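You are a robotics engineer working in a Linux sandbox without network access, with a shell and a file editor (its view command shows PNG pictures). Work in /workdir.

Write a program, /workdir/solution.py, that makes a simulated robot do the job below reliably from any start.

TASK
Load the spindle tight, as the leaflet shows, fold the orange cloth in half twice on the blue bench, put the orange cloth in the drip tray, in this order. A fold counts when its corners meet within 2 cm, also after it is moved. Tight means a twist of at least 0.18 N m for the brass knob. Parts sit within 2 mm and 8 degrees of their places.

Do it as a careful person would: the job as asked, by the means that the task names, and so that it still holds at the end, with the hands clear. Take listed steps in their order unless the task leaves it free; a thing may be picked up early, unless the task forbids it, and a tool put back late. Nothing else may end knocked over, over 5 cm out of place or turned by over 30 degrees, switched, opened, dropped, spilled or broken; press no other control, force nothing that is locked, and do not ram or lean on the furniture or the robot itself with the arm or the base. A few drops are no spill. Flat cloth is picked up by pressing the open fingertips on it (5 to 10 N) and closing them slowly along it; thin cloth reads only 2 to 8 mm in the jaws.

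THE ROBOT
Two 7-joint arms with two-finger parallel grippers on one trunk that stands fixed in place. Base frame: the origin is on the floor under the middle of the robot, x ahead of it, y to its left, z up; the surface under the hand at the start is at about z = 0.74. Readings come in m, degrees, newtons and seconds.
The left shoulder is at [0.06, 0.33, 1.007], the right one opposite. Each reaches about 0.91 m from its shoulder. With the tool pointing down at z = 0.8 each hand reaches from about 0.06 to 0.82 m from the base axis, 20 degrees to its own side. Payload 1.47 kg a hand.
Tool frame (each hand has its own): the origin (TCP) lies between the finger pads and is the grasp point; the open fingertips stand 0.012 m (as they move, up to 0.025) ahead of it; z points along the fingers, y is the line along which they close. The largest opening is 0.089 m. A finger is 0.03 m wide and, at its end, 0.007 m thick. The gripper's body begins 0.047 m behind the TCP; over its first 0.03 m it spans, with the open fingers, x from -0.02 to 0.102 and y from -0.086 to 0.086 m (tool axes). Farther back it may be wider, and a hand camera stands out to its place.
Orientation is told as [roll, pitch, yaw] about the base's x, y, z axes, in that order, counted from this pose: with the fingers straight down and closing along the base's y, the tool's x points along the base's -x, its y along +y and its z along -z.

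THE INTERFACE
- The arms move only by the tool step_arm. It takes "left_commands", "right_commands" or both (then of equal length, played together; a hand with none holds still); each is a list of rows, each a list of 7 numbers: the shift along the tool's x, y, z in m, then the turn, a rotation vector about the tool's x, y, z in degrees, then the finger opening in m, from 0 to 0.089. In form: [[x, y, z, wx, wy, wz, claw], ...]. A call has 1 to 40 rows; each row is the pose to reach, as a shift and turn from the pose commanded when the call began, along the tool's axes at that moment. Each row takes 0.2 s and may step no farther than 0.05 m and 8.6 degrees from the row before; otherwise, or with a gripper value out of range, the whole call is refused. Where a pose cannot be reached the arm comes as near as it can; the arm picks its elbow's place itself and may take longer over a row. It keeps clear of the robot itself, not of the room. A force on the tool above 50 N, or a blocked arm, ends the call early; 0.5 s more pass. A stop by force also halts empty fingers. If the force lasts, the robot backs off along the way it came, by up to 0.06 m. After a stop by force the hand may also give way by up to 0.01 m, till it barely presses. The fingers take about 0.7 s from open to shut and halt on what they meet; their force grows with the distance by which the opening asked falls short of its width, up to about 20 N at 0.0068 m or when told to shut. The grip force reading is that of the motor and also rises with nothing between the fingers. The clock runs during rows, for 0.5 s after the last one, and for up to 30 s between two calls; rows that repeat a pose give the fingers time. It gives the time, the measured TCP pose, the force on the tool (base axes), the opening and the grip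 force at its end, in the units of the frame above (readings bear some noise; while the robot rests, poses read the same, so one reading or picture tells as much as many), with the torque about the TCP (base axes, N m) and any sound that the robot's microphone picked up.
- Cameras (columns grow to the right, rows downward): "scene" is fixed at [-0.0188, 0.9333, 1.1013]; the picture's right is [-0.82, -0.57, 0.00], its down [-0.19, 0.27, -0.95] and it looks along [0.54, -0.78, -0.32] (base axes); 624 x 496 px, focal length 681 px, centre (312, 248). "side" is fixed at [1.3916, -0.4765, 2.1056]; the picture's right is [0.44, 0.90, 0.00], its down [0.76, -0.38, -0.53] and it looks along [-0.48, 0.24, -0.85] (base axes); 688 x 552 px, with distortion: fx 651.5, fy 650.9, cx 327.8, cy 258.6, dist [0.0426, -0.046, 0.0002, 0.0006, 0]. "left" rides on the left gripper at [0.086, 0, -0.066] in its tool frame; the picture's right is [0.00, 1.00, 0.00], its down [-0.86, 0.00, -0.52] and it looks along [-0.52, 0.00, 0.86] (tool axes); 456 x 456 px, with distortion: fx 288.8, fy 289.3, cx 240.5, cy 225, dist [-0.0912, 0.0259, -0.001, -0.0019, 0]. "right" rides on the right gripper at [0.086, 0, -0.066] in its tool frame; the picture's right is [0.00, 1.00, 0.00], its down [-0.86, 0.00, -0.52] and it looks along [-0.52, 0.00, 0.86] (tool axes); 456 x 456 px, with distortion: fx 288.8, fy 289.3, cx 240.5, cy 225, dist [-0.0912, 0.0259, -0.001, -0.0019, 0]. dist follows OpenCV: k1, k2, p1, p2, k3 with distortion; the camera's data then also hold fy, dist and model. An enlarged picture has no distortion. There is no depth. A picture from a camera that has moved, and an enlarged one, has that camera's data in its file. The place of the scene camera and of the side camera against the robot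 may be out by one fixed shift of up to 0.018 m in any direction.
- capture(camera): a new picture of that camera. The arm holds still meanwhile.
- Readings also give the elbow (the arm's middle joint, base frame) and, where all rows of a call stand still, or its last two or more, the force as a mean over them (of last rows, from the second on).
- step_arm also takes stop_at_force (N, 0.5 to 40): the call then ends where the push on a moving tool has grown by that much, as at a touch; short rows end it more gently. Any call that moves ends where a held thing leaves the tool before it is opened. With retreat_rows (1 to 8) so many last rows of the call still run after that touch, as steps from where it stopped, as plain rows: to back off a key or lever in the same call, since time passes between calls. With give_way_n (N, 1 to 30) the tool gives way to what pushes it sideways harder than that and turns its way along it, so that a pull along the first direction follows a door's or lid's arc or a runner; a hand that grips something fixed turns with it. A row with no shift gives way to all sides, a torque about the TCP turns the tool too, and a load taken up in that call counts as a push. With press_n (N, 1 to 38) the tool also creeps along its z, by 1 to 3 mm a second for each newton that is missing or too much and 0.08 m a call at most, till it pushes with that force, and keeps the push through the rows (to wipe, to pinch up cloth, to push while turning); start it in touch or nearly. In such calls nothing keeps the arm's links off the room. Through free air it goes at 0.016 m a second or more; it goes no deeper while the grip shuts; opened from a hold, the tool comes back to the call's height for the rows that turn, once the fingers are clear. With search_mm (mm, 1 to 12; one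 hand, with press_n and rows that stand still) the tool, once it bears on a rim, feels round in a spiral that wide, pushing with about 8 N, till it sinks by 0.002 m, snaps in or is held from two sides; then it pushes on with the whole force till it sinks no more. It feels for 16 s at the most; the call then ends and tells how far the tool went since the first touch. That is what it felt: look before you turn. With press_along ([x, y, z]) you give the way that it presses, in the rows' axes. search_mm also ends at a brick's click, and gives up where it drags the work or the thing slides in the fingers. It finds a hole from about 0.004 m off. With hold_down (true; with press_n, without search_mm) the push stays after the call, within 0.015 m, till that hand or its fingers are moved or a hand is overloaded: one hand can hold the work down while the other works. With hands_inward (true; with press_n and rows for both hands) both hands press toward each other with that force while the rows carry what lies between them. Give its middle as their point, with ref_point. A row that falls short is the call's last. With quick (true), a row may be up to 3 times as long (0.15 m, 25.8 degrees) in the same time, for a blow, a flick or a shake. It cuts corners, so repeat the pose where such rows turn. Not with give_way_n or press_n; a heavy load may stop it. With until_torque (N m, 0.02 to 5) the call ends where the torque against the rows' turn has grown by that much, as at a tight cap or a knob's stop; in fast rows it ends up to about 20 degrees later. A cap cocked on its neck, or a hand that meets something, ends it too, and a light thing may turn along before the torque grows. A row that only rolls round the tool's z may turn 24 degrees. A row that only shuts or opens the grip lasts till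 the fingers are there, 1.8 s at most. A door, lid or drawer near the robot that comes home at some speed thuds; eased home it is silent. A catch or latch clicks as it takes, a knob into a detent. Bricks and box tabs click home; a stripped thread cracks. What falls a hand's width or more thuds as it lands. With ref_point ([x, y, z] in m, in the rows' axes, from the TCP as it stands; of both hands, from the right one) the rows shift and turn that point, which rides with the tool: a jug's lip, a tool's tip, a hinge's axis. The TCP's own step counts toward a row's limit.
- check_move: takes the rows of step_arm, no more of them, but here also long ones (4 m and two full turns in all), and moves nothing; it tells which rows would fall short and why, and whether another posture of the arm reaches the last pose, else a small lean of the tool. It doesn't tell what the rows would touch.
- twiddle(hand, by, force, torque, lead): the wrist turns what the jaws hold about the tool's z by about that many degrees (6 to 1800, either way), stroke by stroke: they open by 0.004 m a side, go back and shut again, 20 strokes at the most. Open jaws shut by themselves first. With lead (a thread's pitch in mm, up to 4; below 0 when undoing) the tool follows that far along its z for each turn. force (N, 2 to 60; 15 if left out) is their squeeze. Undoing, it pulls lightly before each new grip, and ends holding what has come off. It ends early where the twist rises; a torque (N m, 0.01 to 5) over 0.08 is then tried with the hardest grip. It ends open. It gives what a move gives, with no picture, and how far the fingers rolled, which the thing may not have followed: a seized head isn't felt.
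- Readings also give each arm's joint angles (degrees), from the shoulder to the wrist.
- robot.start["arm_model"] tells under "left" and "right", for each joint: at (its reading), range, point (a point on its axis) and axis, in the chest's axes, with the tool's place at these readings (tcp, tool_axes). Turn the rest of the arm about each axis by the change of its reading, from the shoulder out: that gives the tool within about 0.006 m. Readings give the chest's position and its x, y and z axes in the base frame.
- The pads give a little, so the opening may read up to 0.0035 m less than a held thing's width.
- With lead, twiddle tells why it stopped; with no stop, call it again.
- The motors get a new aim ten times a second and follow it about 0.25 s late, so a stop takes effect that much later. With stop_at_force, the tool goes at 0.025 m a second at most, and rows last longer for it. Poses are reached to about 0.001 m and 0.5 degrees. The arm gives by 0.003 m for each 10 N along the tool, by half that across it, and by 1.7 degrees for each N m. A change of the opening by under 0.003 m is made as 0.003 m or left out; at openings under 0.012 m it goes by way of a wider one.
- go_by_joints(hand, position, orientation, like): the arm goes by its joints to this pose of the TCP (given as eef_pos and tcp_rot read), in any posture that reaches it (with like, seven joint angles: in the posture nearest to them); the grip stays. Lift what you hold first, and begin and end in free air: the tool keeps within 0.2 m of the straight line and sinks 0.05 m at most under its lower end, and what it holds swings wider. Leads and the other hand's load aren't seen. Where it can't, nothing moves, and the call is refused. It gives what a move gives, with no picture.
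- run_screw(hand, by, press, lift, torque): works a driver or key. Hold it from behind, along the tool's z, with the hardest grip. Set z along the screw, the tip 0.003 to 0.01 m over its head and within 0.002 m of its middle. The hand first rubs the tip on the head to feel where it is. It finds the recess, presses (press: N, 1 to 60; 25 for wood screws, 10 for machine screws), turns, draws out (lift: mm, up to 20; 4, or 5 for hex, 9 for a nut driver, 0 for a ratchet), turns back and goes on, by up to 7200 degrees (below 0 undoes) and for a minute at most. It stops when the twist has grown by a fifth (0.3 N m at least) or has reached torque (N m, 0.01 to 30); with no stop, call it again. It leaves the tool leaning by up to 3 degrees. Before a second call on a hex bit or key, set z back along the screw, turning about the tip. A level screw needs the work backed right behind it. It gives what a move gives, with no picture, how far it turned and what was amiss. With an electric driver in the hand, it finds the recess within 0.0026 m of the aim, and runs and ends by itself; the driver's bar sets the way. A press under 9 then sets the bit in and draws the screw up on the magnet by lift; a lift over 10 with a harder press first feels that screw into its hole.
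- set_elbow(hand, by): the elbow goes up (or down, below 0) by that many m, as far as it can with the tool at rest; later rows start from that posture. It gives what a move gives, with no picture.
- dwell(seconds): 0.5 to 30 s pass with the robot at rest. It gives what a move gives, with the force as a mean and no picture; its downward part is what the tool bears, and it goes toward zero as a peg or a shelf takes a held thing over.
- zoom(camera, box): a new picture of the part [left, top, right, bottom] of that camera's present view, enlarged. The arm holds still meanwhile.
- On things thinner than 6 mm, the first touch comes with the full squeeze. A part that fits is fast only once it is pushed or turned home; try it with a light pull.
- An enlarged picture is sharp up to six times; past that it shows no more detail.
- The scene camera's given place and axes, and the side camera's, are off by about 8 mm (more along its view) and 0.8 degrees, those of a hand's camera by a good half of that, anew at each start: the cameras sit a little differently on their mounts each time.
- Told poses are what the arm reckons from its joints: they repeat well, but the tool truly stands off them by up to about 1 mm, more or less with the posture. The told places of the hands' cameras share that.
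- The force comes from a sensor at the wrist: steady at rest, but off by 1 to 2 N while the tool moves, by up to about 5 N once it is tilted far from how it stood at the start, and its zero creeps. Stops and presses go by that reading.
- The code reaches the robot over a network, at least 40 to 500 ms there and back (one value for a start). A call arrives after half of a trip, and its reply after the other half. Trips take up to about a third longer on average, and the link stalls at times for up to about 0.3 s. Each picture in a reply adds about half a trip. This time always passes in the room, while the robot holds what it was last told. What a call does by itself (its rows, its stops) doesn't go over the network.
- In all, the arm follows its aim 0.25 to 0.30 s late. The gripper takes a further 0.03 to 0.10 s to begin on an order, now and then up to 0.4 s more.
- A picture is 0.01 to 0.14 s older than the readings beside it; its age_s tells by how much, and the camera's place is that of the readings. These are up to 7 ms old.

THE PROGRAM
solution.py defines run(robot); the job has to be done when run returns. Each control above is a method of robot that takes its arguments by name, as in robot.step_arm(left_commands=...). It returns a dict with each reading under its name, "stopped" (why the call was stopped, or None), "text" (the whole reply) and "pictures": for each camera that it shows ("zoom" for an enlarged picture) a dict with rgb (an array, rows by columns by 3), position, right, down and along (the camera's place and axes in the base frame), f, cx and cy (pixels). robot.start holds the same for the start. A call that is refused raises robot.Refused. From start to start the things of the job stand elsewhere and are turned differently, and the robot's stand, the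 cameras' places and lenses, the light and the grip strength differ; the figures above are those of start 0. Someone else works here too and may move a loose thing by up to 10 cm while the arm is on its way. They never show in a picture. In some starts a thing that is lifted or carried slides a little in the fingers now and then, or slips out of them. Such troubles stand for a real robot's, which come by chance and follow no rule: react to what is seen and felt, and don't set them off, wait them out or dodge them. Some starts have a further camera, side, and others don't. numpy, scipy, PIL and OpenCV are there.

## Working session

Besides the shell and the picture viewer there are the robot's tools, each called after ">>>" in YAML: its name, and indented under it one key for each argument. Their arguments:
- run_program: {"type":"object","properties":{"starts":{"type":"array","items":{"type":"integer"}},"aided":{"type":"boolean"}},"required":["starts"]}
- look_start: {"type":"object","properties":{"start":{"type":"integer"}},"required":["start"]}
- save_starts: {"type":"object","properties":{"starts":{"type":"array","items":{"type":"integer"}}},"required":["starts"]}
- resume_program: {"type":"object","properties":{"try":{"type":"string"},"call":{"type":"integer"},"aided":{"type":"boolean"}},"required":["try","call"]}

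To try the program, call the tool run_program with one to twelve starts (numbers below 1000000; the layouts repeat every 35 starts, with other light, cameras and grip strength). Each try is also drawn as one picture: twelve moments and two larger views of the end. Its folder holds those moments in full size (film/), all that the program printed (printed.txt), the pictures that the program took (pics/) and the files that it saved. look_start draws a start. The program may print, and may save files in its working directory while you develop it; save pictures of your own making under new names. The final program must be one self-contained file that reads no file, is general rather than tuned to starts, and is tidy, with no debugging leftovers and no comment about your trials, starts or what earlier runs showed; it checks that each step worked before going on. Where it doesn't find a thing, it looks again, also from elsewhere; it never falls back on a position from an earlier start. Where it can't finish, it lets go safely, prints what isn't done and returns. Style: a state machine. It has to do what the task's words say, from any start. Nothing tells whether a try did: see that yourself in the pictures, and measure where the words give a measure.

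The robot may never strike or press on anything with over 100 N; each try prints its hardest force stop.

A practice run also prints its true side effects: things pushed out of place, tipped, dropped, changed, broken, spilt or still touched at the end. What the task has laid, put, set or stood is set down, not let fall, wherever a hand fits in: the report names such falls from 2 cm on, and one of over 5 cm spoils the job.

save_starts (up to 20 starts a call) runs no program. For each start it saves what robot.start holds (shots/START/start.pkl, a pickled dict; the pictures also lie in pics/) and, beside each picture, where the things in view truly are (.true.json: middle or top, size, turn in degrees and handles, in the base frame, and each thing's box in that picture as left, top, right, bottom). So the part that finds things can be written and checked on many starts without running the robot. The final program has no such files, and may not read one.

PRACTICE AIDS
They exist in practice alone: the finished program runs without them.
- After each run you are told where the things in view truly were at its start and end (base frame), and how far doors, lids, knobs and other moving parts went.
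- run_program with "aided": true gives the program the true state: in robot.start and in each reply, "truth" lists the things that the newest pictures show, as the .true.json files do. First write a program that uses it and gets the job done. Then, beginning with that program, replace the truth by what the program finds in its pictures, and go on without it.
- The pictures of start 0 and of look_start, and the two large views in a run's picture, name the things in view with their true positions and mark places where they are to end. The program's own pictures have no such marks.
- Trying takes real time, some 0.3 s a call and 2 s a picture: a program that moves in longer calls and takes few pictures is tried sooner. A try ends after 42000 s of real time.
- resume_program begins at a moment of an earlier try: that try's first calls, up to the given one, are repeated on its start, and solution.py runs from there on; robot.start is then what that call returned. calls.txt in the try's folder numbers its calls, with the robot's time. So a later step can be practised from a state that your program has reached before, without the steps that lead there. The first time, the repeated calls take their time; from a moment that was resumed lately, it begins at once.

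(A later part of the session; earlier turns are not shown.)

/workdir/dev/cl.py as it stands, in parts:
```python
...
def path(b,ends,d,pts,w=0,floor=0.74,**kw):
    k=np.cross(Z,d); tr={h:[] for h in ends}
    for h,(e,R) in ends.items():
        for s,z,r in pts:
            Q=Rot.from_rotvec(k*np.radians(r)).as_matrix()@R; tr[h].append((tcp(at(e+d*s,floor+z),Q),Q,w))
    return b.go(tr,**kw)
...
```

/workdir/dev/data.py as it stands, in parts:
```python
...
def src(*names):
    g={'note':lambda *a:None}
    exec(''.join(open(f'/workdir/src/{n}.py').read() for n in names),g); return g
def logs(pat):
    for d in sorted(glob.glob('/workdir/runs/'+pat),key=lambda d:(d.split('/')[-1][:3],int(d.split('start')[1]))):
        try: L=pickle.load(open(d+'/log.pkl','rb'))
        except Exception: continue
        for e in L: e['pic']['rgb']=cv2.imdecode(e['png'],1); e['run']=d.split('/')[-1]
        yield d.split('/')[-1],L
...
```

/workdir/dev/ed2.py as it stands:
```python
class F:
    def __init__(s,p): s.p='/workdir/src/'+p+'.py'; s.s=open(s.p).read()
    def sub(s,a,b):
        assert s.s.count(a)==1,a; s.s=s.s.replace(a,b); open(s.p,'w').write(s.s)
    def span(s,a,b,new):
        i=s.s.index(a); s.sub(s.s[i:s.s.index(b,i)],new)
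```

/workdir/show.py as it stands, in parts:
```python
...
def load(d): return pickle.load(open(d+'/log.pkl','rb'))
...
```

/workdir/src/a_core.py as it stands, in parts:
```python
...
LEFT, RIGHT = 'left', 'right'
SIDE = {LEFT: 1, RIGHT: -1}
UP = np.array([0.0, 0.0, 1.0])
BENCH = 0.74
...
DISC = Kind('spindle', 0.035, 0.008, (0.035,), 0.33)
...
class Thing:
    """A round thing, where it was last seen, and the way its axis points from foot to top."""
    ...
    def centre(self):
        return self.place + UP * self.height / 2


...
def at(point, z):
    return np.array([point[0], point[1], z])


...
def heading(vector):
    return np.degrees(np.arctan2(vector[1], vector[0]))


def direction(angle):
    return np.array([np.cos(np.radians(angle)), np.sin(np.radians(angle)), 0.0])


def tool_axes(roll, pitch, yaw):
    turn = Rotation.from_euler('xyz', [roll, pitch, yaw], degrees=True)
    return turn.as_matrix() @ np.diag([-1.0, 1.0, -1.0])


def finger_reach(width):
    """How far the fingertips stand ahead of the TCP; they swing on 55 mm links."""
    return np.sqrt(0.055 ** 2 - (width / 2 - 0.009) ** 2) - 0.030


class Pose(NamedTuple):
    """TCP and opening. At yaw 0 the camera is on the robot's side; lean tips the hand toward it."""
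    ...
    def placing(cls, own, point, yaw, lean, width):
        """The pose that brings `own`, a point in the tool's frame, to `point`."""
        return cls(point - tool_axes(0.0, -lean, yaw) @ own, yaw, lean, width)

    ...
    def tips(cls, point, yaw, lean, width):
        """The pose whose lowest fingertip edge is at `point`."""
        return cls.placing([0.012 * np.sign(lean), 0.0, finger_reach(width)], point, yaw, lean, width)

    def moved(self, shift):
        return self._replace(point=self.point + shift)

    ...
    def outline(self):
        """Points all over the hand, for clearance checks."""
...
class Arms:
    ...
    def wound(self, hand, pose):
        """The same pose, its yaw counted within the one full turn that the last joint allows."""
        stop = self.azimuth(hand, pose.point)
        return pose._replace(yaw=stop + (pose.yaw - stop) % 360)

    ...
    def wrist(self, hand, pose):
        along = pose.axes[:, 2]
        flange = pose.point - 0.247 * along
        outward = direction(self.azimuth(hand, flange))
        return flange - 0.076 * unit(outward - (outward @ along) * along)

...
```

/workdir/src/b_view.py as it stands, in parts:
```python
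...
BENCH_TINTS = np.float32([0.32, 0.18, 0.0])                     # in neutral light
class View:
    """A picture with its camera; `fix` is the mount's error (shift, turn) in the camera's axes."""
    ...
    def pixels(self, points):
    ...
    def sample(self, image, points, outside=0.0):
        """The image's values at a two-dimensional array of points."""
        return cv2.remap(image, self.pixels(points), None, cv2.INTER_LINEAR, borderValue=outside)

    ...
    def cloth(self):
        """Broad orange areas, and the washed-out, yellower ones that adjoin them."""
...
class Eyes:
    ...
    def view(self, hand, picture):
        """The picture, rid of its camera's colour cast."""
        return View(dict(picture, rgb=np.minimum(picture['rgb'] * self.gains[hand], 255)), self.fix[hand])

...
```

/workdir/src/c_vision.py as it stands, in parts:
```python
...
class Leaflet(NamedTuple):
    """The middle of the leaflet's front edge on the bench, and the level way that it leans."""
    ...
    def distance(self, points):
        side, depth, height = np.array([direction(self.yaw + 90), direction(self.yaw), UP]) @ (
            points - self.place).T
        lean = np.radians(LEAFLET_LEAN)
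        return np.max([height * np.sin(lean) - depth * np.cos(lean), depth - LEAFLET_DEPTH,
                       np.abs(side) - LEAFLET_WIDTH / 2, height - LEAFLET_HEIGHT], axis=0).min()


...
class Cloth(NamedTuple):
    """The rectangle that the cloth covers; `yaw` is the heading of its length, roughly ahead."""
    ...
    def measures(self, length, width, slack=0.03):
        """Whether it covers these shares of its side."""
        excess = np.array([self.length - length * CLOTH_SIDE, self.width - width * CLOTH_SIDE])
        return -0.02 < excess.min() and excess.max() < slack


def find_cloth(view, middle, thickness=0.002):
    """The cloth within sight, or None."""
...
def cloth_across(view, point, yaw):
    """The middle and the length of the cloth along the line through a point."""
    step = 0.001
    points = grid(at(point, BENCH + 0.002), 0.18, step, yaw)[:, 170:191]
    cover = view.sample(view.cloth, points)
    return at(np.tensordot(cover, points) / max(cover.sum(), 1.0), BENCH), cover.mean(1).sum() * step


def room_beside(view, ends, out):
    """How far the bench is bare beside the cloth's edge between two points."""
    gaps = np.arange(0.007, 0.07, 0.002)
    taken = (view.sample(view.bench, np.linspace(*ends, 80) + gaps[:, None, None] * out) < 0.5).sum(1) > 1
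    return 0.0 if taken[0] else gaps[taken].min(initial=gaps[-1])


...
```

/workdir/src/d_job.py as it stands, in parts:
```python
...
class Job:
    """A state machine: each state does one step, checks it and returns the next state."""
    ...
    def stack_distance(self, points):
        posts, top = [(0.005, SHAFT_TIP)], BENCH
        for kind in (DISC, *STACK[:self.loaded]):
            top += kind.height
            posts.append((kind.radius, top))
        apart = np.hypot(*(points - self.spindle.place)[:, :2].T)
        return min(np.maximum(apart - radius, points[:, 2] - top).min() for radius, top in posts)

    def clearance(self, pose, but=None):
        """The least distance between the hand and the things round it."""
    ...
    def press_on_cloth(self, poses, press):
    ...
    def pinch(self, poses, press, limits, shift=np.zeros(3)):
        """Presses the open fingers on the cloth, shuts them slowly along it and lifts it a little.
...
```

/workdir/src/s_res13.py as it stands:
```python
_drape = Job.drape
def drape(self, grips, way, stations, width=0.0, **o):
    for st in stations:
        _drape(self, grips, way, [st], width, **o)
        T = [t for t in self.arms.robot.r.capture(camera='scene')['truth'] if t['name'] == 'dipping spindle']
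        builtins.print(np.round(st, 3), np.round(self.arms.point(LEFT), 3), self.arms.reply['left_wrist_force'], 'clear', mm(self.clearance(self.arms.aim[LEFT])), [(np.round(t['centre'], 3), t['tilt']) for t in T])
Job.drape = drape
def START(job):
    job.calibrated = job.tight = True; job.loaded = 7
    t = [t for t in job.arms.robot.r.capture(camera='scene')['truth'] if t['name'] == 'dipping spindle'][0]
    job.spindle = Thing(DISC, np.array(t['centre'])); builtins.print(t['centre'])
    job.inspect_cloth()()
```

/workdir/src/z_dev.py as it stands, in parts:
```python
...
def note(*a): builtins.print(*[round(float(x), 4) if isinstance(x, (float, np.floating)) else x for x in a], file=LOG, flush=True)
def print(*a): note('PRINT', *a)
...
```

```bash
cd /workdir && cp keep/final_v8.py solution.py; cat dev/data.py | head -40; ls shots | tr '\n' ' '
```

```text
import pickle,glob,json,cv2,numpy as np,sys
sys.path.insert(0,'/workdir')
def src(*names):
    g={'note':lambda *a:None}
    exec(''.join(open(f'/workdir/src/{n}.py').read() for n in names),g); return g
def logs(pat):
    for d in sorted(glob.glob('/workdir/runs/'+pat),key=lambda d:(d.split('/')[-1][:3],int(d.split('start')[1]))):
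        try: L=pickle.load(open(d+'/log.pkl','rb'))
        except Exception: continue
        for e in L: e['pic']['rgb']=cv2.imdecode(e['png'],1); e['run']=d.split('/')[-1]
        yield d.split('/')[-1],L
def shots(cam):
    for n in range(40):
        st=pickle.load(open(f'/workdir/shots/{n}/start.pkl','rb'))
        yield n,st['pictures'][cam],json.load(open(f'/workdir/shots/{n}/pics/000_{cam}.true.json'))['things']
0 1 10 1000 1001 1002 1003 1004 1005 1006 1007 1008 1009 1010 1011 1012 1013 1014 1015 1016 1017 1018 1019 1020 1021 1022 1023 1024 1025 1026 1027 1028 1029 1030 1031 1032 1033 1034 1035 1036 1037 1038 1039 1040 1041 1042 1043 1044 1045 1046 1047 1048 1049 1050 1051 1052 1053 1054 1055 1056 1057 1058 1059 1060 1061 1062 1063 1064 1065 1066 1067 1068 1069 1070 1071 1072 1073 1074 1075 1076 1077 1078 1079 1080 1081 1082 1083 1084 1085 1086 1087 1088 1089 1090 1091 1092 1093 1094 1095 1096 1097 1098 1099 11 1100 1101 1102 1103 1104 1105 1106 1107 1108 1109 1110 1111 1112 1113 1114 1115 1116 1117 1118 12 13 14 15 16 17 18 19 2 20 21 22 23 24 25 26 27 28 29 3 30 31 32 33 34 35 36 37 38 39 4 474 5 6 7 8 9 
```

```bash
cd /workdir && sed -i 's/    job.inspect_cloth()()/    job.wake = job.inspect_cloth; job.stow = lambda: None; job.run()/' src/s_res13.py && ./bld a_core b_view c_vision d_job z_dev s_init s_res13
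```

```text
(no output)
```

>>> resume_program:
  try: "126_start573"
  call: 220
  aided: true

```text
start 573: the program ran to its end; ended at 678 s after 144 calls; force stops 0; side effects: none; picture: runs/128_start573/film.png
truly, at the start (base frame, m): dipping spindle middle [0.447, 0.276, 0.795], turned 151.0 degrees; white spacer middle [0.467, 0.374, 0.747], turned -138.0 degrees; large stator middle [0.618, 0.401, 0.75], turned -42.0 degrees; white spacer middle [0.349, 0.121, 0.747], turned -111.0 degrees; medium stator middle [0.41, 0.485, 0.748], turned 115.0 degrees; white spacer middle [0.63, 0.31, 0.747], turned 86.0 degrees; small stator middle [0.372, 0.392, 0.747], turned 37.0 degrees; brass knob middle [0.614, 0.508, 0.751], turned -74.0 degrees; orange cloth middle [0.549, 0.045, 0.741], its own corners [[0.439, 0.221, 0.741], [0.37, -0.06, 0.741], [0.66, -0.13, 0.741], [0.724, 0.146, 0.741]], 100% lying open; blue bench top [0.65, 0.05, 0.74], turned -90.0 degrees; drip tray top [0.55, -0.312, 0.744], turned -82.0 degrees; drip tray middle [0.55, -0.312, 0.75], turned -82.0 degrees; leaflet middle [0.855, 0.347, 0.873], turned -97.0 degrees
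truly, at the end (base frame, m): dipping spindle middle [0.447, 0.281, 0.795], turned 152.0 degrees; white spacer middle [0.446, 0.282, 0.755], turned -137.0 degrees; large stator middle [0.447, 0.281, 0.772], turned -40.0 degrees; white spacer middle [0.446, 0.282, 0.789], turned -117.0 degrees; medium stator middle [0.447, 0.281, 0.804], turned 121.0 degrees; white spacer middle [0.447, 0.282, 0.82], turned 88.0 degrees; small stator middle [0.447, 0.282, 0.834], turned 37.0 degrees; brass knob middle [0.447, 0.281, 0.853], turned -57.0 degrees; orange cloth middle [0.511, 0.104, 0.744], its own corners [[0.593, 0.14, 0.745], [0.601, 0.165, 0.742], [0.611, 0.132, 0.741], [0.589, 0.137, 0.747]], 29% lying open; blue bench top [0.65, 0.05, 0.74], turned -90.0 degrees; drip tray top [0.55, -0.312, 0.744], turned -82.0 degrees; drip tray middle [0.55, -0.312, 0.75], turned -82.0 degrees
[0.451, 0.28, 0.795]
[-0.13   0.153] [0.591 0.188 0.917] [-1.0, -3.4, 0.3] clear 98.9 [(array([0.451, 0.28 , 0.795]), 0)]
[-0.178  0.155] [0.638 0.176 0.92 ] [-1.0, -3.4, 0.0] clear 118.3 [(array([0.451, 0.28 , 0.795]), 0)]
[-0.158  0.132] [0.62  0.181 0.897] [-0.8, -3.1, 0.2] clear 99.0 [(array([0.451, 0.28 , 0.795]), 0)]
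[-0.104  0.117] [0.567 0.195 0.882] [-1.3, -4.4, 0.1] clear 62.9 [(array([0.451, 0.28 , 0.795]), 0)]
[-0.044  0.057] [0.509 0.209 0.822] [-0.9, -3.7, -0.2] clear 19.4 [(array([0.451, 0.28 , 0.795]), 0)]
[0.    0.005] [0.467 0.22  0.77 ] [-0.8, -4.5, 0.4] clear 0.0 [(array([0.451, 0.28 , 0.795]), 0)]
[0.01  0.005] [0.458 0.225 0.769] [2.7, 0.0, 1.2] clear -0.4 [(array([0.446, 0.282, 0.796]), 2)]
[0.03  0.008] [0.437 0.23  0.772] [1.3, -0.7, -0.2] clear -0.6 [(array([0.434, 0.285, 0.801]), 12)]
[0.    0.157] [0.55  0.067 0.921] [-1.7, -0.1, -0.2] clear 141.8 [(array([0.447, 0.281, 0.795]), 0)]
[-0.14   0.157] [0.594 0.2   0.921] [-1.7, 0.7, -0.3] clear 124.1 [(array([0.447, 0.281, 0.795]), 0)]
[-0.12   0.132] [0.588 0.181 0.896] [-1.6, 1.1, -0.2] clear 108.3 [(array([0.447, 0.281, 0.795]), 0)]
[-0.066  0.117] [0.571 0.13  0.881] [-1.6, 0.6, 0.1] clear 112.0 [(array([0.447, 0.281, 0.795]), 0)]
[-0.006  0.057] [0.553 0.073 0.82 ] [-1.8, 0.8, -0.4] clear 127.2 [(array([0.447, 0.281, 0.795]), 0)]
[0.035 0.012] [0.54  0.033 0.777] [-3.3, 0.9, 3.4] clear 143.7 [(array([0.447, 0.281, 0.795]), 0)]
[0.035 0.012] [0.539 0.033 0.777] [-0.2, -0.2, 0.2] clear 143.7 [(array([0.447, 0.281, 0.795]), 0)]
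[0.065 0.022] [0.53  0.005 0.786] [0.3, 0.3, 0.2] clear 166.7 [(array([0.447, 0.281, 0.795]), 0)]
[0.065 0.13 ] [0.53  0.005 0.894] [0.0, 0.3, 0.2] clear 181.7 [(array([0.447, 0.281, 0.795]), 0)]
```

```bash
cd /workdir && cp keep/final_v8.py solution.py; cat $(ls -dt runs/* | head -1)/dbg.txt | cut -c1-200; grep -n "def fold_once" -A42 src/d_job.py
```

```text
[0] inspect_cloth 440.8
cloth [0.558 0.045] yaw -15 size [300.5, 293.5] own [[-160, 140], [-155, -149], [143, -143], [135, 140]] near 289 far 415
cloth [0.557 0.048] yaw -14 size [297.8, 292.4] own [[-157, 138], [-155, -151], [144, -147], [137, 136]] near 289 far 415
[4] fold_once 448.1
room [21.0, 0.0]
changed cm2 1.5855
[11] recover 461.8
[17] inspect_cloth 470.9
cloth [0.56  0.054] yaw -14 size [296.5, 297.3] own [[-156, 141], [-153, -154], [141, -150], [137, 139]] near 294 far 416
[19] fold_once 474.7
room [13.0, 0.0]
[26] recover 488.4
[32] inspect_cloth 496.3
cloth [0.562 0.058] yaw -14 size [296.2, 298.0] own [[-156, 142], [-153, -154], [141, -150], [137, 139]] near 294 far 416
[34] fold_once 500.1
room [9.0, 0.0]
[41] recover 513.9
[47] inspect_cloth 522.4
cloth [0.563 0.06 ] yaw -14 size [296.9, 298.0] own [[-156, 141], [-152, -154], [142, -150], [136, 139]] near 294 far 417
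[49] fold_once 526.2
room [0.0, 0.0]
pinch [0.0023, 0.0023]
[71] inspect_cloth 567.8
cloth [0.501 0.078] yaw -14 size [149.7, 297.7] own [[61, 145], [63, -153], [65, -151], [62, 139]] near 6 far 298
[73] fold_again 571.6
plan ['right', 'left'] 0.0 6
pinch [0.0049, 0.002]
PRINT fold_again: the fingers did not catch all the layers of the cloth
[89] recover 606.9
[96] inspect_cloth 623.2
cloth [0.504 0.078] yaw -18 size [148.0, 293.0] own [[65, 140], [65, -152], [67, -150], [62, 136]] near 5 far 293
[98] fold_again 626.0
plan ['right', 'left'] 0.0 6
pinch [0.0055, 0.0049]
[122] inspect_cloth 674.8
cloth [0.52  0.112] yaw -21 size [159.4, 161.2] own [[58, 53], [56, 79], [77, 52], [55, 49]] near 26 far 34
seats [] spot errs [0.0, 0.0] time 677.6 pics 17
671:    def fold_once(self):
672-        """Lifts the cloth by its middle line, so that it hangs double, and lays it down that way.
673-
674-        The fingers overhang its edges, where there is room, so that their corners do not snag it.
675-        """
676-        arms, cloth, view, grips, room = self.arms, self.cloth, self.views[0], {}, {}
677-        way, crease = -cloth.ahead, np.clip(cloth.middle[0] - 0.41, 0.03, 0.13)
678-        for hand, side in SIDE.items():
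679-            out = cloth.left * side
680-            place, length = cloth_across(view, cloth.middle + out * (cloth.width / 2 - 0.014), cloth.yaw)
681-            if abs(length - CLOTH_SIDE) > 0.015:
682-                raise Trouble('an edge of the cloth is hidden or rucked')
683-            edge = place + out * 0.014 + way * 0.0015
684-            room[hand] = room_beside(view, [edge + way * far for far in (-0.03, crease + 0.05)], out)
685-            inset = 0.018 if self.setbacks % 4 == 3 else 0.007 + np.clip(FINGER_ROOM - room[hand], 0, 0.011)
686-            grips[hand] = arms.wound(hand, Pose.tips(edge - out * inset, cloth.yaw + 90 * side, 0.0, 0.04))
687-        least, most = sorted(room.values())
688-        note('room', mm(list(room.values())))
689-        if least < min(FINGER_ROOM, most - 0.009) and self.setbacks < 4:
690-            self.draw_aside(max(room, key=room.get), min(0.028, (most - least) / 2))
691-            return self.recover
692-        self.pinch(grips, 7, [(0.0012, 0.009)] * 2)
693-        grips = {hand: pose.moved(way * crease + cloth.left * SIDE[hand] * 0.003)
694-                 for hand, pose in grips.items()}
695-        self.drape(grips, way, [(-crease, 0.153)], step=0.02)
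696-        self.drape(grips, way, [(-0.178, 0.155)], step=0.02, hold=2)
697-        self.drape(grips, way, [(-0.158, 0.132), (-0.104, 0.117), (-0.044, 0.057), (0.0, 0.005)], step=0.012)
698-        self.drape(grips, way, [(0.01, 0.005), (0.03, 0.008)], width=0.02, ramp=3)
699-        arms.sweep({hand: [self.above(arms.aim[hand].opened(0.03))] for hand in grips})
700-        self.travel(RIGHT, self.park(RIGHT))
701-        self.cloth = cloth._replace(middle=cloth.middle + way * (crease - 0.05))
702-        return self.inspect_cloth
703-
704-    def fold_again(self):
705-        """The same across the strip. The far hand pinches at the open edge to catch both layers."""
706-        def feasibility(plan):
707-            poses = [(hand, pose.moved(way * far + UP * high)) for hand, pose in plan[0].items()
708-                     for far, high in ((0.0, 0.0), (plan[1] - 0.14, 0.16), (plan[1] + 0.075, 0.15))]
709-            return sum(arms.reaches(hand, pose) and self.clearance(pose) > 0.01 for hand, pose in poses)
710-
711-        arms, cloth, way = self.arms, self.cloth, -self.cloth.left
712-        edge = cloth.middle + cloth.ahead * cloth.length / 2 + cloth.left * 0.004
713-        inset, press, limits = EDGE_PINCHES[self.setbacks % len(EDGE_PINCHES)]
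```

```bash
cd /workdir && cat > dev/clear1.py <<'E'
import sys; sys.path.insert(0,'/workdir/dev')
from data import *
g=src('a_core','b_view','c_vision','d_job'); globals().update({k:v for k,v in g.items() if not k.startswith('__')})
class R: pass
def layout(n):
    T={}
    for m in [k for k in list(range(40))+list(range(1000,1119)) if k%35==n][::-1]:
        for f in glob.glob(f'/workdir/shots/{m}/pics/*.true.json'):
            for t in json.load(open(f))['things']:
                if 'centre' in t: T[t['name']]=t
    r=R(); r.start=pickle.load(open(f'/workdir/shots/{n}/start.pkl','rb'))
    job=Job(r); job.loaded=7; job.spindle=Thing(DISC,np.array(T['dipping spindle']['centre'])+[0.003,0.002,0])
    v=job.eyes
    L=T['leaflet']; yaw=L['yaw']+90
    job.leaflet=Leaflet(at(L['centre'],BENCH)-direction(yaw)*0.085,yaw)
    C=np.array(T['orange cloth']['own_corners'])
    job.cloth=Cloth(at(C.mean(0),BENCH),heading(C[3]+C[2]-C[1]-C[0]),0.296,0.29)
    return job,T
if __name__=='__main__':
  for n in range(35):
    job,T=layout(n); c=job.cloth; way=-c.ahead; d=np.clip(c.middle[0]-0.41,0.03,0.13)
    def ev(crease):
        cl=[];rs=[];lf=[]
        for hand,side in SIDE.items():
            p=job.arms.wound(hand,Pose.tips(c.middle+c.left*side*(c.width/2-0.004),c.yaw+90*side,0.,0.04))
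            for far,high in [(-crease,0),(-0.178,0.155),(-0.158,0.132),(-0.104,0.117),(-0.074,0.087),(-0.044,0.057),(-0.022,0.03),(0,0.005),(0.03,0.008)]:
                q=p.moved(way*(crease+far)+UP*high); o=q.outline()
                cl.append(job.stack_distance(o)); lf.append(job.leaflet.distance(o)); rs.append(np.linalg.norm(job.arms.wrist(hand,q)-job.arms.shoulder[hand]))
        return round(1000*cl[0]),round(1000*min(cl)),round(1000*min(lf)),round(1000*max(rs))
    e=ev(d)
    print(n,np.round(c.middle[:2],2),round(c.yaw),f'crease {d:.2f}',e, [ev(d+x)[1:] for x in (-0.02,-0.04,-0.06,-0.08)] if e[1]<25 else '')
E
python3 dev/clear1.py
```

```text
0 [ 0.45 -0.14] -3 crease 0.04 (70, 70, 163, 578) 
1 [ 0.43 -0.15] -7 crease 0.03 (274, 274, 94, 584) 
2 [ 0.57 -0.09] 1 crease 0.13 (22, 22, 139, 568) [(22, 139, 585), (22, 139, 603), (22, 123, 620), (22, 106, 638)]
3 [ 0.49 -0.13] 4 crease 0.08 (251, 234, 153, 554) 
4 [ 0.38 -0.18] 2 crease 0.03 (117, 117, 165, 536) 
5 [0.5  0.01] 8 crease 0.09 (50, 50, 118, 535) 
6 [ 0.42 -0.07] -6 crease 0.03 (118, 116, 98, 537) 
7 [ 0.54 -0.07] 4 crease 0.13 (21, 21, 152, 527) [(21, 152, 544), (21, 152, 560), (21, 136, 578), (21, 119, 595)]
8 [ 0.51 -0.13] 6 crease 0.10 (300, 284, 156, 547) 
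9 [ 0.44 -0.13] -10 crease 0.03 (136, 136, 87, 595) 
10 [ 0.6  -0.11] 7 crease 0.13 (20, 20, 125, 590) [(20, 125, 606), (6, 125, 622), (4, 110, 639), (4, 92, 655)]
11 [ 0.5  -0.02] -5 crease 0.09 (23, 23, 116, 533) [(23, 99, 552), (23, 81, 570), (23, 64, 588), (23, 47, 607)]
12 [ 0.48 -0.12] -7 crease 0.07 (49, 49, 87, 579) 
13 [0.55 0.04] -14 crease 0.13 (59, 4, 107, 540) [(6, 107, 559), (6, 107, 578), (7, 92, 597), (7, 75, 616)]
14 [ 0.54 -0.09] 0 crease 0.13 (78, 78, 169, 550) 
15 [ 0.52 -0.11] 8 crease 0.11 (6, 6, 149, 534) [(6, 149, 549), (6, 133, 564), (6, 116, 580), (6, 98, 596)]
16 [ 0.51 -0.03] -8 crease 0.10 (65, 65, 184, 543) 
17 [ 0.55 -0.1 ] 3 crease 0.13 (163, 163, 157, 551) 
18 [ 0.48 -0.13] -14 crease 0.07 (125, 121, 131, 604) Traceback (most recent call last):
  File "/workdir/dev/clear1.py", line 21, in <module>
    job,T=layout(n); c=job.cloth; way=-c.ahead; d=np.clip(c.middle[0]-0.41,0.03,0.13)
          ~~~~~~^^^
  File "/workdir/dev/clear1.py", line 14, in layout
    L=T['leaflet']; yaw=L['yaw']+90
      ~^^^^^^^^^^^
KeyError: 'leaflet'
```

```bash
cd /workdir && sed -i "s/L=T\['leaflet'\]/L=T.get('leaflet',dict(centre=[0.9,0.2,0.8],yaw=-90))/" dev/clear1.py && python3 dev/clear1.py | tail -16; python3 - <<'E'
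import sys; sys.path.insert(0,'/workdir/dev')
from clear1 import *
for n in range(35):
    job,T=layout(n); c=job.cloth; d=job.spindle.place-c.middle
    a,b=d@c.ahead,d@c.left-0.145
    if b<0.12: print(n,'ahead',round(a*1000),'beside',round(b*1000))
E
```

```text
19 [ 0.56 -0.07] -1 crease 0.13 (184, 184, 187, 555) 
20 [ 0.5  -0.06] 10 crease 0.09 (103, 74, 212, 519) 
21 [ 0.48 -0.18] -3 crease 0.07 (64, 64, 136, 601) 
22 [ 0.42 -0.08] 12 crease 0.03 (73, 41, 159, 502) 
23 [ 0.58 -0.13] 3 crease 0.13 (35, 35, 172, 591) 
24 [ 0.46 -0.14] -5 crease 0.05 (30, 30, 167, 581) 
25 [ 0.42 -0.12] -13 crease 0.03 (232, 210, 104, 579) 
26 [ 0.5  -0.15] 2 crease 0.09 (58, 58, 170, 566) 
27 [ 0.47 -0.03] 1 crease 0.06 (103, 54, 215, 515) 
28 [ 0.43 -0.1 ] 5 crease 0.03 (51, 51, 116, 519) 
29 [ 0.51 -0.01] 11 crease 0.10 (100, 100, 173, 536) 
30 [ 0.42 -0.1 ] 2 crease 0.03 (213, 203, 131, 525) 
31 [ 0.56 -0.09] 10 crease 0.13 (322, 315, 185, 538) 
32 [ 0.46 -0.07] -6 crease 0.05 (77, 58, 112, 553) 
33 [ 0.44 -0.08] -1 crease 0.03 (208, 203, 82, 542) 
34 [ 0.49 -0.08] 5 crease 0.08 (116, 116, 142, 526) 
2 ahead -18 beside 93
5 ahead 113 beside 95
7 ahead -24 beside 90
10 ahead -60 beside 72
11 ahead 2 beside 95
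12 ahead 62 beside 105
13 ahead -152 beside 58
14 ahead 146 beside 109
15 ahead 75 beside 57
16 ahead 132 beside 105
20 ahead 217 beside 38
22 ahead 177 beside 65
23 ahead 76 beside 91
24 ahead -8 beside 102
26 ahead 104 beside 108
27 ahead 216 beside 42
28 ahead 67 beside 108
```

```bash
cd /workdir && sed -n 232,283p runs/126_start573/calls.txt | tr '\n' ';' | sed 's/ s step_arm//g'; cat > solution.py <<'E'
def run(robot):
    s = robot.start
    print(s['left_eef_pos'], s['left_tcp_rot'], s['left_wrist_force'], s['left_gripper_width'])
E
```

```text
232 461.4 s capture;233 462.8;234 464.9;235 468.3;236 469.5;237 471.6;238 473.2;239 478.2;240 480.0;241 481.5;242 485.3;243 489.1;244 489.2 s capture;245 492.1;246 496.8;247 498.6;248 501.0;249 502.9;250 502.9 s capture;251 504.6;252 505.6;253 505.7 s capture;254 507.1;255 509.2;256 512.6;257 513.8;258 516.0;259 518.9;260 523.9;261 525.5;262 528.6;263 533.2;264 535.1;265 538.7;266 538.8 s capture;267 542.5;268 544.3;269 544.4 s capture;270 549.0;271 550.6;272 551.6;273 551.7 s capture;274 553.2;275 555.2;276 558.7;277 559.9;278 567.5;279 569.0;280 570.2;281 571.0;282 573.7;283 573.8 s capture;
```

>>> resume_program:
  try: "126_start573"
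  call: 240
  aided: true

```text
start 573: the program ran to its end; ended at 480 s after 0 calls; force stops 0; side effects: dip knob is still touched; dip cloth is still touched; picture: runs/129_start573/film.png
truly, at the start (base frame, m): dipping spindle middle [0.447, 0.276, 0.795], turned 151.0 degrees; white spacer middle [0.467, 0.374, 0.747], turned -138.0 degrees; large stator middle [0.618, 0.401, 0.75], turned -42.0 degrees; white spacer middle [0.349, 0.121, 0.747], turned -111.0 degrees; medium stator middle [0.41, 0.485, 0.748], turned 115.0 degrees; white spacer middle [0.63, 0.31, 0.747], turned 86.0 degrees; small stator middle [0.372, 0.392, 0.747], turned 37.0 degrees; brass knob middle [0.614, 0.508, 0.751], turned -74.0 degrees; orange cloth middle [0.549, 0.045, 0.741], its own corners [[0.439, 0.221, 0.741], [0.37, -0.06, 0.741], [0.66, -0.13, 0.741], [0.724, 0.146, 0.741]], 100% lying open; blue bench top [0.65, 0.05, 0.74], turned -90.0 degrees; drip tray top [0.55, -0.312, 0.744], turned -82.0 degrees; drip tray middle [0.55, -0.312, 0.75], turned -82.0 degrees; leaflet middle [0.855, 0.347, 0.873], turned -97.0 degrees
truly, at the end (base frame, m): dipping spindle middle [0.426, 0.295, 0.795], turned 135.0 degrees; large stator middle [0.427, 0.295, 0.772], turned -57.0 degrees; medium stator middle [0.426, 0.295, 0.804], turned 104.0 degrees; white spacer middle [0.426, 0.295, 0.82], turned 71.0 degrees; small stator middle [0.426, 0.295, 0.834], turned 20.0 degrees; brass knob middle [0.426, 0.295, 0.853], turned -74.0 degrees; orange cloth middle [0.479, 0.063, 0.742], its own corners [[0.576, 0.194, 0.741], [0.513, -0.097, 0.741], [0.515, -0.097, 0.743], [0.576, 0.187, 0.743]], 52% lying open; blue bench top [0.65, 0.05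, 0.74], turned -90.0 degrees; drip tray top [0.55, -0.312, 0.744], turned -82.0 degrees; drip tray middle [0.55, -0.312, 0.75], turned -82.0 degrees; leaflet middle [0.855, 0.347, 0.873], turned -97.0 degrees
[0.4253, 0.2244, 0.7722] [0.0, 0.3, 75.6] [0.1, -1.0, -0.2] 0.0197
```

```bash
cd /workdir && cp solution.py dev/peek.py; cp keep/final_v8.py solution.py
```

```text
(no output)
```

```bash
cd /workdir && python3 - <<'E'
import sys; sys.path.insert(0,'dev')
from ed2 import F
f=F('a_core')
f.sub("""                 ((-0.060, 0.090), (0.0, 0.020), (-0.140, -0.100)),
""","""                 ((-0.060, -0.040), (0.0, 0.022), (-0.140, -0.088)),
                 ((0.040, 0.090), (0.0, 0.020), (-0.140, -0.100)),
""")
f.sub("""    def toward(self, other, share):""",'''    def leaned(self, lean):
        """The pose, tipped about the fingertips' edge on the camera's side."""
        edge = [0.012, 0.0, finger_reach(self.width)]
        return self.placing(edge, self.point + self.axes @ edge, self.yaw, lean, self.width)

    def toward(self, other, share):''')
f=F('d_job')
f.sub("""    def draw_aside(self, hand, far):""",'''    def leaning_clear(self, pose, *shifts):
        """The pose, leaned as little as keeps the back of the hand off the spindle, shifted or not."""
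        def room(option):
            return min(0.008, *(self.clearance(option.moved(shift)) for shift in (0.0, *shifts)))

        return max((pose.leaned(lean) for lean in (0.0, 5.0, 10.0, 15.0)), key=room)

    def draw_aside(self, hand, far):''')
f.sub("self.press_on_cloth({hand: arms.wound(hand, pose)}, 5)","self.press_on_cloth({hand: self.leaning_clear(arms.wound(hand, pose), out * far)}, 5)")
f.sub("""        self.pinch(grips, 7, [(0.0012, 0.009)] * 2)
        grips = {hand: pose.moved(way * crease + cloth.left * SIDE[hand] * 0.003)
                 for hand, pose in grips.items()}
""","""        self.pinch({hand: self.leaning_clear(pose) for hand, pose in grips.items()}, 7, [(0.0012, 0.009)] * 2)
        grips = {hand: self.leaning_clear(pose.moved(way * crease + cloth.left * SIDE[hand] * 0.003),
                                          way * 0.03, way * -0.03 + UP * 0.035, way * -crease + UP * 0.02)
                 for hand, pose in grips.items()}
        note('leans', self.arms.aim[LEFT].lean, [pose.lean for pose in grips.values()])
""")
E
python3 - <<'E'
import sys; sys.path.insert(0,'/workdir/dev')
from clear1 import *
for n in range(35):
    job,T=layout(n); c=job.cloth; way=-c.ahead; d=np.clip(c.middle[0]-0.41,0.03,0.13); o=[]
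    for hand,side in SIDE.items():
        p=Pose.tips(c.middle+c.left*side*(c.width/2-0.006),c.yaw+90*side,0.,0.04)
        o+=[job.leaning_clear(p).lean, job.leaning_clear(p.moved(way*d+c.left*side*.003),way*.03,way*-.03+UP*.035,way*-d+UP*.02).lean]
    if any(o): print(n,o)
for name,L in logs('128_*'):
    e=[e for e in L if e.get('tag')=='cloth'][1]
    st=dict(json.load(open('runs/126_start573/pics/000_left.json')),rgb=cv2.imread('runs/126_start573/pics/000_left.png')[...,::-1]); st['position']=np.array(st['position'])
    b,gr,_=BENCH_TINTS-View(st,np.zeros(6)).bench_tints; G=np.exp(np.array([0,gr,b])-min(0,gr,b)); print(G)
    for gains in (np.ones(3),G):
        v=View(dict(e['pic'],rgb=np.minimum(e['pic']['rgb']*gains,255)),np.zeros(6)); c=find_cloth(v,np.array([.55,.04,.74]))
        for side in (1,-1):
            out=c.left*side; pl,_=cloth_across(v,c.middle+out*(c.width/2-.014),c.yaw); ed=pl+out*.014; ends=[ed-c.ahead*f for f in(-.03,.18)]
            gaps=np.arange(0.003,0.03,0.002)
            print(side,room_beside(v,ends,out),(v.sample(v.bench,np.linspace(*ends,80)+gaps[:,None,None]*out)<.5).sum(1))
    cv2.imwrite('dev/room573.png',np.hstack([e['pic']['rgb'][...,::-1],np.dstack([v.bench*255]*3).astype(np.uint8)]))
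E
```

```text
13 [0.0, 10.0, 0.0, 0.0]
15 [5.0, 5.0, 0.0, 0.0]
[1.05567747 1.01566477 1.        ]
1 0.021000000000000005 [24  0  0  0  0  0  0  0  0  5 10 15 17 16]
-1 0.0 [70  4  4  3  3  3  3  1  0  0  0  0  0  0]
1 0.021000000000000005 [24  0  0  0  0  0  0  0  0  5 10 14 17 16]
-1 0.0 [70  4  4  3  3  3  3  1  0  0  0  0  0  0]
```

View /workdir/dev/room573.png

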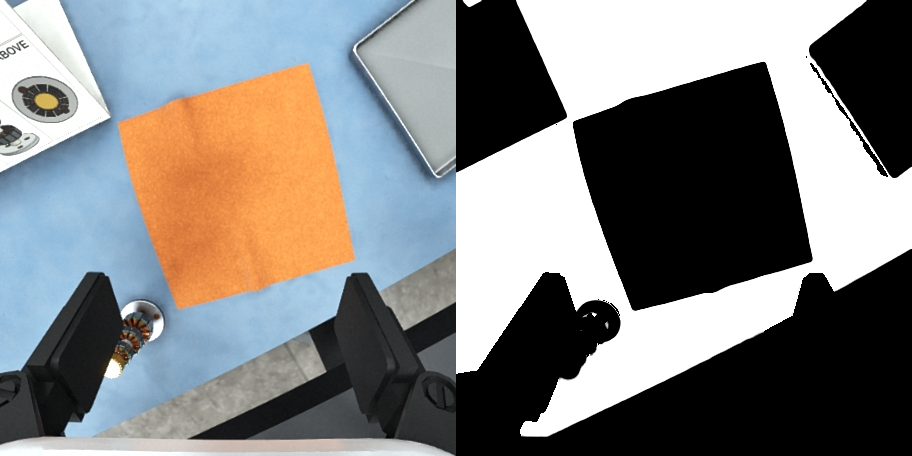

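```bash
cd /workdir && python3 - <<'E'
import sys; sys.path.insert(0,'dev')
from ed2 import F
f=F('c_vision')
f.span("def room_beside(","    return 0.0 if taken[0]",'''def room_beside(view, ends, out, hand):
    """How far the bench is bare beside the cloth's edge between two points, where `hand` does not hide it."""
    gaps = np.arange(0.007, 0.07, 0.002)
    points = np.linspace(*ends, 80) + gaps[:, None, None] * out
    fingers = view.pixels(hand[np.linalg.norm(hand - view.centre, axis=1) > 0.08])
    in_sight = [cdist(row, fingers).min(1) > 0.06 * view.focal[0] for row in view.pixels(points)]
    taken = ((view.sample(view.bench, points) < 0.5) & in_sight).sum(1) > 1
''')
f=F('d_job')
f.sub("""            room[hand] = room_beside(view, [edge + way * far for far in (-0.03, crease + 0.05)], out)
""","""            room[hand] = room_beside(view, [edge + way * far for far in (-0.03, crease + 0.05)], out,
                                     arms.aim[LEFT].outline())
""")
E
cat > dev/room2.py <<'E'
import sys; sys.path.insert(0,'/workdir/dev')
from clear1 import *
n=0
for pat in ('10[0-9]_*','11[0-9]_*','12[0-9]_*'):
  for name,L in logs(pat):
    E=[e for e in L if e.get('tag')=='cloth' and e.get('cloth') and Cloth(*e['cloth']).measures(1,1) and e['cam']=='left']
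    nx=[e for e in E if any(x['n']>e['n'] for x in L) and min((x for x in L if x['n']>e['n']),key=lambda x:x['n'])['state']=='fold_once']
    for e in nx[:1]:
        v=View(e['pic'],e['fix']); c=Cloth(*e['cloth']); r=e['read']; ax=tool_axes(*r['left_tcp_rot']); yaw=heading(ax[:,1])-90
        hand=Pose(np.array(r['left_eef_pos']),yaw,heading([-ax[2,2],ax[:,2]@direction(yaw)]),r['left_gripper_width']).outline()
        d=np.clip(c.middle[0]-0.41,0.03,0.13); o=[]
        for side in (1,-1):
            out=c.left*side; pl,_=cloth_across(v,c.middle+out*(c.width/2-.014),c.yaw); ed=pl+out*.014; ends=[ed-c.ahead*f for f in(-.03,d+.05)]
            o.append([round(1000*room_beside(v,ends,out,h)) for h in (v.centre[None]+UP,hand)])
        n+=1
        if any(a!=b for a,b in o) or min(b for a,b in o)<16: print(name,int(name.split('start')[1])%35,o,end='; ')
print(n)
E
timeout 550 python3 dev/room2.py
```

```text
100_start61 26 [[69, 69], [0, 0]]; 100_start370 20 [[55, 69], [49, 49]]; 101_start2 2 [[53, 53], [0, 0]]; 101_start8 8 [[49, 49], [13, 13]]; 101_start10 10 [[31, 31], [0, 0]]; 101_start26 26 [[69, 69], [0, 0]]; 110_start1044 29 [[51, 69], [41, 41]]; 110_start1095 10 [[37, 37], [0, 0]]; 110_start1101 16 [[47, 69], [69, 69]]; 120_start516 26 [[69, 69], [0, 0]]; 120_start1122 2 [[53, 53], [0, 0]]; 120_start1130 10 [[31, 31], [0, 0]]; 121_start519 29 [[43, 69], [39, 39]]; 121_start1130 10 [[33, 33], [0, 0]]; 121_start1146 26 [[69, 69], [0, 0]]; 121_start1157 2 [[51, 51], [0, 0]]; 121_start1165 10 [[37, 37], [0, 0]]; 127_start573 13 [[21, 21], [0, 69]]; 128_start573 13 [[23, 23], [0, 69]]; 55
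```

```bash
cd /workdir && ./bld a_core b_view c_vision d_job z_dev
```

```text
(no output)
```

>>> run_program:
  starts: [573,1203,1238,1205,1240]
  aided: true

```text
start 573: the program ran to its end; ended at 697 s after 384 calls; force stops 0; side effects: none; picture: runs/130_start573/film.png
truly, at the start (base frame, m): dipping spindle middle [0.447, 0.276, 0.795], turned 151.0 degrees; white spacer middle [0.467, 0.374, 0.747], turned -138.0 degrees; large stator middle [0.618, 0.401, 0.75], turned -42.0 degrees; white spacer middle [0.349, 0.121, 0.747], turned -111.0 degrees; medium stator middle [0.41, 0.485, 0.748], turned 115.0 degrees; white spacer middle [0.63, 0.31, 0.747], turned 86.0 degrees; small stator middle [0.372, 0.392, 0.747], turned 37.0 degrees; brass knob middle [0.614, 0.508, 0.751], turned -74.0 degrees; orange cloth middle [0.549, 0.045, 0.741], its own corners [[0.439, 0.221, 0.741], [0.37, -0.06, 0.741], [0.66, -0.13, 0.741], [0.724, 0.146, 0.741]], 100% lying open; blue bench top [0.65, 0.05, 0.74], turned -90.0 degrees; drip tray top [0.55, -0.312, 0.744], turned -82.0 degrees; drip tray middle [0.55, -0.312, 0.75], turned -82.0 degrees; leaflet middle [0.855, 0.347, 0.873], turned -97.0 degrees
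truly, at the end (base frame, m): dipping spindle middle [0.45, 0.281, 0.795], turned 152.0 degrees; white spacer middle [0.451, 0.281, 0.755], turned -140.0 degrees; large stator middle [0.451, 0.281, 0.772], turned -46.0 degrees; white spacer middle [0.45, 0.281, 0.789], turned -114.0 degrees; medium stator middle [0.45, 0.281, 0.804], turned 112.0 degrees; white spacer middle [0.45, 0.281, 0.82], turned -164.0 degrees; small stator middle [0.45, 0.281, 0.834], turned 34.0 degrees; brass knob middle [0.45, 0.281, 0.853], turned 80.0 degrees; orange cloth middle [0.549, -0.318, 0.747], its own corners [[0.604, -0.235, 0.748], [0.603, -0.235, 0.747], [0.607, -0.242, 0.745], [0.601, -0.239, 0.75]], 26% lying open; blue bench top [0.65, 0.05, 0.74], turned -90.0 degrees; drip tray top [0.55, -0.312, 0.744], turned -82.0 degrees; drip tray middle [0.55, -0.312, 0.75], turned -82.0 degrees

start 1203: the program ran to its end; ended at 688 s after 302 calls; force stops 0; side effects: none; picture: runs/130_start1203/film.png
truly, at the start (base frame, m): dipping spindle middle [0.447, 0.276, 0.795], turned 151.0 degrees; white spacer middle [0.467, 0.374, 0.747], turned -138.0 degrees; large stator middle [0.618, 0.401, 0.75], turned -42.0 degrees; white spacer middle [0.349, 0.121, 0.747], turned -111.0 degrees; medium stator middle [0.41, 0.485, 0.748], turned 115.0 degrees; white spacer middle [0.63, 0.31, 0.747], turned 86.0 degrees; small stator middle [0.372, 0.392, 0.747], turned 37.0 degrees; brass knob middle [0.614, 0.508, 0.751], turned -74.0 degrees; orange cloth middle [0.549, 0.045, 0.741], its own corners [[0.439, 0.221, 0.741], [0.37, -0.06, 0.741], [0.66, -0.13, 0.741], [0.724, 0.146, 0.741]], 100% lying open; blue bench top [0.65, 0.05, 0.74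], turned -90.0 degrees; drip tray top [0.55, -0.312, 0.744], turned -82.0 degrees; drip tray middle [0.55, -0.312, 0.75], turned -82.0 degrees
truly, at the end (base frame, m): dipping spindle middle [0.449, 0.277, 0.795], turned 150.0 degrees; white spacer middle [0.449, 0.277, 0.755], turned -139.0 degrees; large stator middle [0.45, 0.277, 0.772], turned -42.0 degrees; white spacer middle [0.449, 0.277, 0.789], turned -119.0 degrees; medium stator middle [0.449, 0.277, 0.804], turned 118.0 degrees; white spacer middle [0.449, 0.277, 0.82], turned 86.0 degrees; small stator middle [0.45, 0.277, 0.834], turned 33.0 degrees; brass knob middle [0.449, 0.277, 0.853], turned -65.0 degrees; orange cloth middle [0.557, -0.321, 0.747], its own corners [[0.618, -0.243, 0.748], [0.617, -0.243, 0.746], [0.622, -0.251, 0.745], [0.616, -0.247, 0.75]], 26% lying open; blue bench top [0.65, 0.05, 0.74], turned -90.0 degrees; drip tray top [0.55, -0.312, 0.744], turned -82.0 degrees; drip tray middle [0.55, -0.312, 0.75], turned -82.0 degrees

start 1238: the program ran to its end; ended at 658 s after 295 calls; force stops 0; side effects: none; picture: runs/130_start1238/film.png
truly, at the start (base frame, m): dipping spindle middle [0.447, 0.276, 0.795], turned 151.0 degrees; white spacer middle [0.467, 0.374, 0.747], turned -138.0 degrees; large stator middle [0.618, 0.401, 0.75], turned -42.0 degrees; white spacer middle [0.349, 0.121, 0.747], turned -111.0 degrees; medium stator middle [0.41, 0.485, 0.748], turned 115.0 degrees; white spacer middle [0.63, 0.31, 0.747], turned 86.0 degrees; small stator middle [0.372, 0.392, 0.747], turned 37.0 degrees; brass knob middle [0.614, 0.508, 0.751], turned -74.0 degrees; orange cloth middle [0.549, 0.045, 0.741], its own corners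 [[0.439, 0.221, 0.741], [0.37, -0.06, 0.741], [0.66, -0.13, 0.741], [0.724, 0.146, 0.741]], 100% lying open; blue bench top [0.65, 0.05, 0.74], turned -90.0 degrees; drip tray top [0.55, -0.312, 0.744], turned -82.0 degrees
truly, at the end (base frame, m): dipping spindle middle [0.453, 0.287, 0.795], turned 145.0 degrees; white spacer middle [0.454, 0.287, 0.755], turned -143.0 degrees; large stator middle [0.454, 0.287, 0.772], turned -46.0 degrees; white spacer middle [0.454, 0.287, 0.789], turned -119.0 degrees; medium stator middle [0.454, 0.287, 0.804], turned 118.0 degrees; white spacer middle [0.454, 0.287, 0.82], turned 83.0 degrees; small stator middle [0.454, 0.287, 0.834], turned 30.0 degrees; brass knob middle [0.453, 0.287, 0.853], turned -54.0 degrees; orange cloth middle [0.547, -0.323, 0.748], its own corners [[0.605, -0.24, 0.748], [0.603, -0.243, 0.746], [0.607, -0.25, 0.745], [0.603, -0.245, 0.75]], 26% lying open; blue bench top [0.65, 0.05, 0.74], turned -90.0 degrees; drip tray top [0.55, -0.312, 0.744], turned -82.0 degrees; drip tray middle [0.55, -0.312, 0.75], turned -82.0 degrees

start 1205: the program ran to its end; ended at 540 s after 269 calls; force stops 0; side effects: none; picture: runs/130_start1205/film.png
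truly, at the start (base frame, m): dipping spindle middle [0.559, 0.096, 0.795], turned 179.0 degrees; white spacer middle [0.393, 0.26, 0.747], turned 70.0 degrees; large stator middle [0.366, 0.156, 0.75], turned 93.0 degrees; white spacer middle [0.462, 0.141, 0.747], turned 101.0 degrees; medium stator middle [0.538, 0.182, 0.748], turned -24.0 degrees; white spacer middle [0.331, 0.084, 0.747], turned 163.0 degrees; small stator middle [0.365, 0.435, 0.747], turned 136.0 degrees; brass knob middle [0.626, 0.305, 0.751], turned -167.0 degrees; orange cloth middle [0.518, -0.112, 0.741], its own corners [[0.349, 0.008, 0.741], [0.394, -0.278, 0.741], [0.688, -0.231, 0.741], [0.641, 0.048, 0.741]], 100% lying open; blue bench top [0.6, -0.1, 0.74], turned -90.0 degrees; drip tray top [0.561, -0.468, 0.744], turned -122.0 degrees; leaflet middle [0.796, 0.205, 0.873], turned -90.0 degrees
truly, at the end (base frame, m): dipping spindle middle [0.564, 0.1, 0.795], turned 179.0 degrees; white spacer middle [0.564, 0.1, 0.82], turned 66.0 degrees; large stator middle [0.564, 0.1, 0.772], turned 88.0 degrees; white spacer middle [0.564, 0.1, 0.755], turned 98.0 degrees; medium stator middle [0.564, 0.1, 0.804], turned -25.0 degrees; white spacer middle [0.564, 0.1, 0.789], turned 160.0 degrees; small stator middle [0.564, 0.1, 0.834], turned 131.0 degrees; brass knob middle [0.564, 0.1, 0.853], turned 129.0 degrees; orange cloth middle [0.555, -0.473, 0.748], its own corners [[0.653, -0.446, 0.748], [0.649, -0.445, 0.747], [0.648, -0.454, 0.745], [0.649, -0.448, 0.75]], 26% lying open; blue bench top [0.6, -0.1, 0.74], turned -90.0 degrees; drip tray top [0.561, -0.468, 0.744], turned -122.0 degrees; drip tray middle [0.561, -0.468, 0.75], turned -122.0 degrees

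start 1240: the program ran to its end; ended at 676 s after 286 calls; force stops 0; side effects: none; picture: runs/130_start1240/film.png
truly, at the start (base frame, m): dipping spindle middle [0.559, 0.096, 0.795], turned 179.0 degrees; white spacer middle [0.393, 0.26, 0.747], turned 70.0 degrees; large stator middle [0.366, 0.156, 0.75], turned 93.0 degrees; white spacer middle [0.462, 0.141, 0.747], turned 101.0 degrees; medium stator middle [0.538, 0.182, 0.748], turned -24.0 degrees; white spacer middle [0.331, 0.084, 0.747], turned 163.0 degrees; small stator middle [0.365, 0.435, 0.747], turned 136.0 degrees; brass knob middle [0.626, 0.305, 0.751], turned -167.0 degrees; orange cloth middle [0.518, -0.112, 0.741], its own corners [[0.349, 0.008, 0.741], [0.394, -0.278, 0.741], [0.688, -0.231, 0.741], [0.641, 0.048, 0.741]], 100% lying open; blue bench top [0.6, -0.1, 0.74], turned -90.0 degrees; drip tray top [0.561, -0.468, 0.744], turned -122.0 degrees
truly, at the end (base frame, m): dipping spindle middle [0.565, 0.1, 0.795], turned -178.0 degrees; white spacer middle [0.565, 0.1, 0.82], turned 68.0 degrees; large stator middle [0.565, 0.1, 0.772], turned 91.0 degrees; white spacer middle [0.565, 0.099, 0.755], turned 103.0 degrees; medium stator middle [0.565, 0.1, 0.804], turned -23.0 degrees; white spacer middle [0.565, 0.1, 0.789], turned 162.0 degrees; small stator middle [0.565, 0.1, 0.834], turned 134.0 degrees; brass knob middle [0.565, 0.1, 0.853], turned 124.0 degrees; orange cloth middle [0.552, -0.472, 0.748], its own corners [[0.649, -0.443, 0.748], [0.645, -0.442, 0.746], [0.643, -0.449, 0.745], [0.645, -0.444, 0.75]], 26% lying open; blue bench top [0.6, -0.1, 0.74], turned -90.0 degrees; drip tray top [0.561, -0.468, 0.744], turned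 -122.0 degrees; drip tray middle [0.561, -0.468, 0.75], turned -122.0 degrees
```

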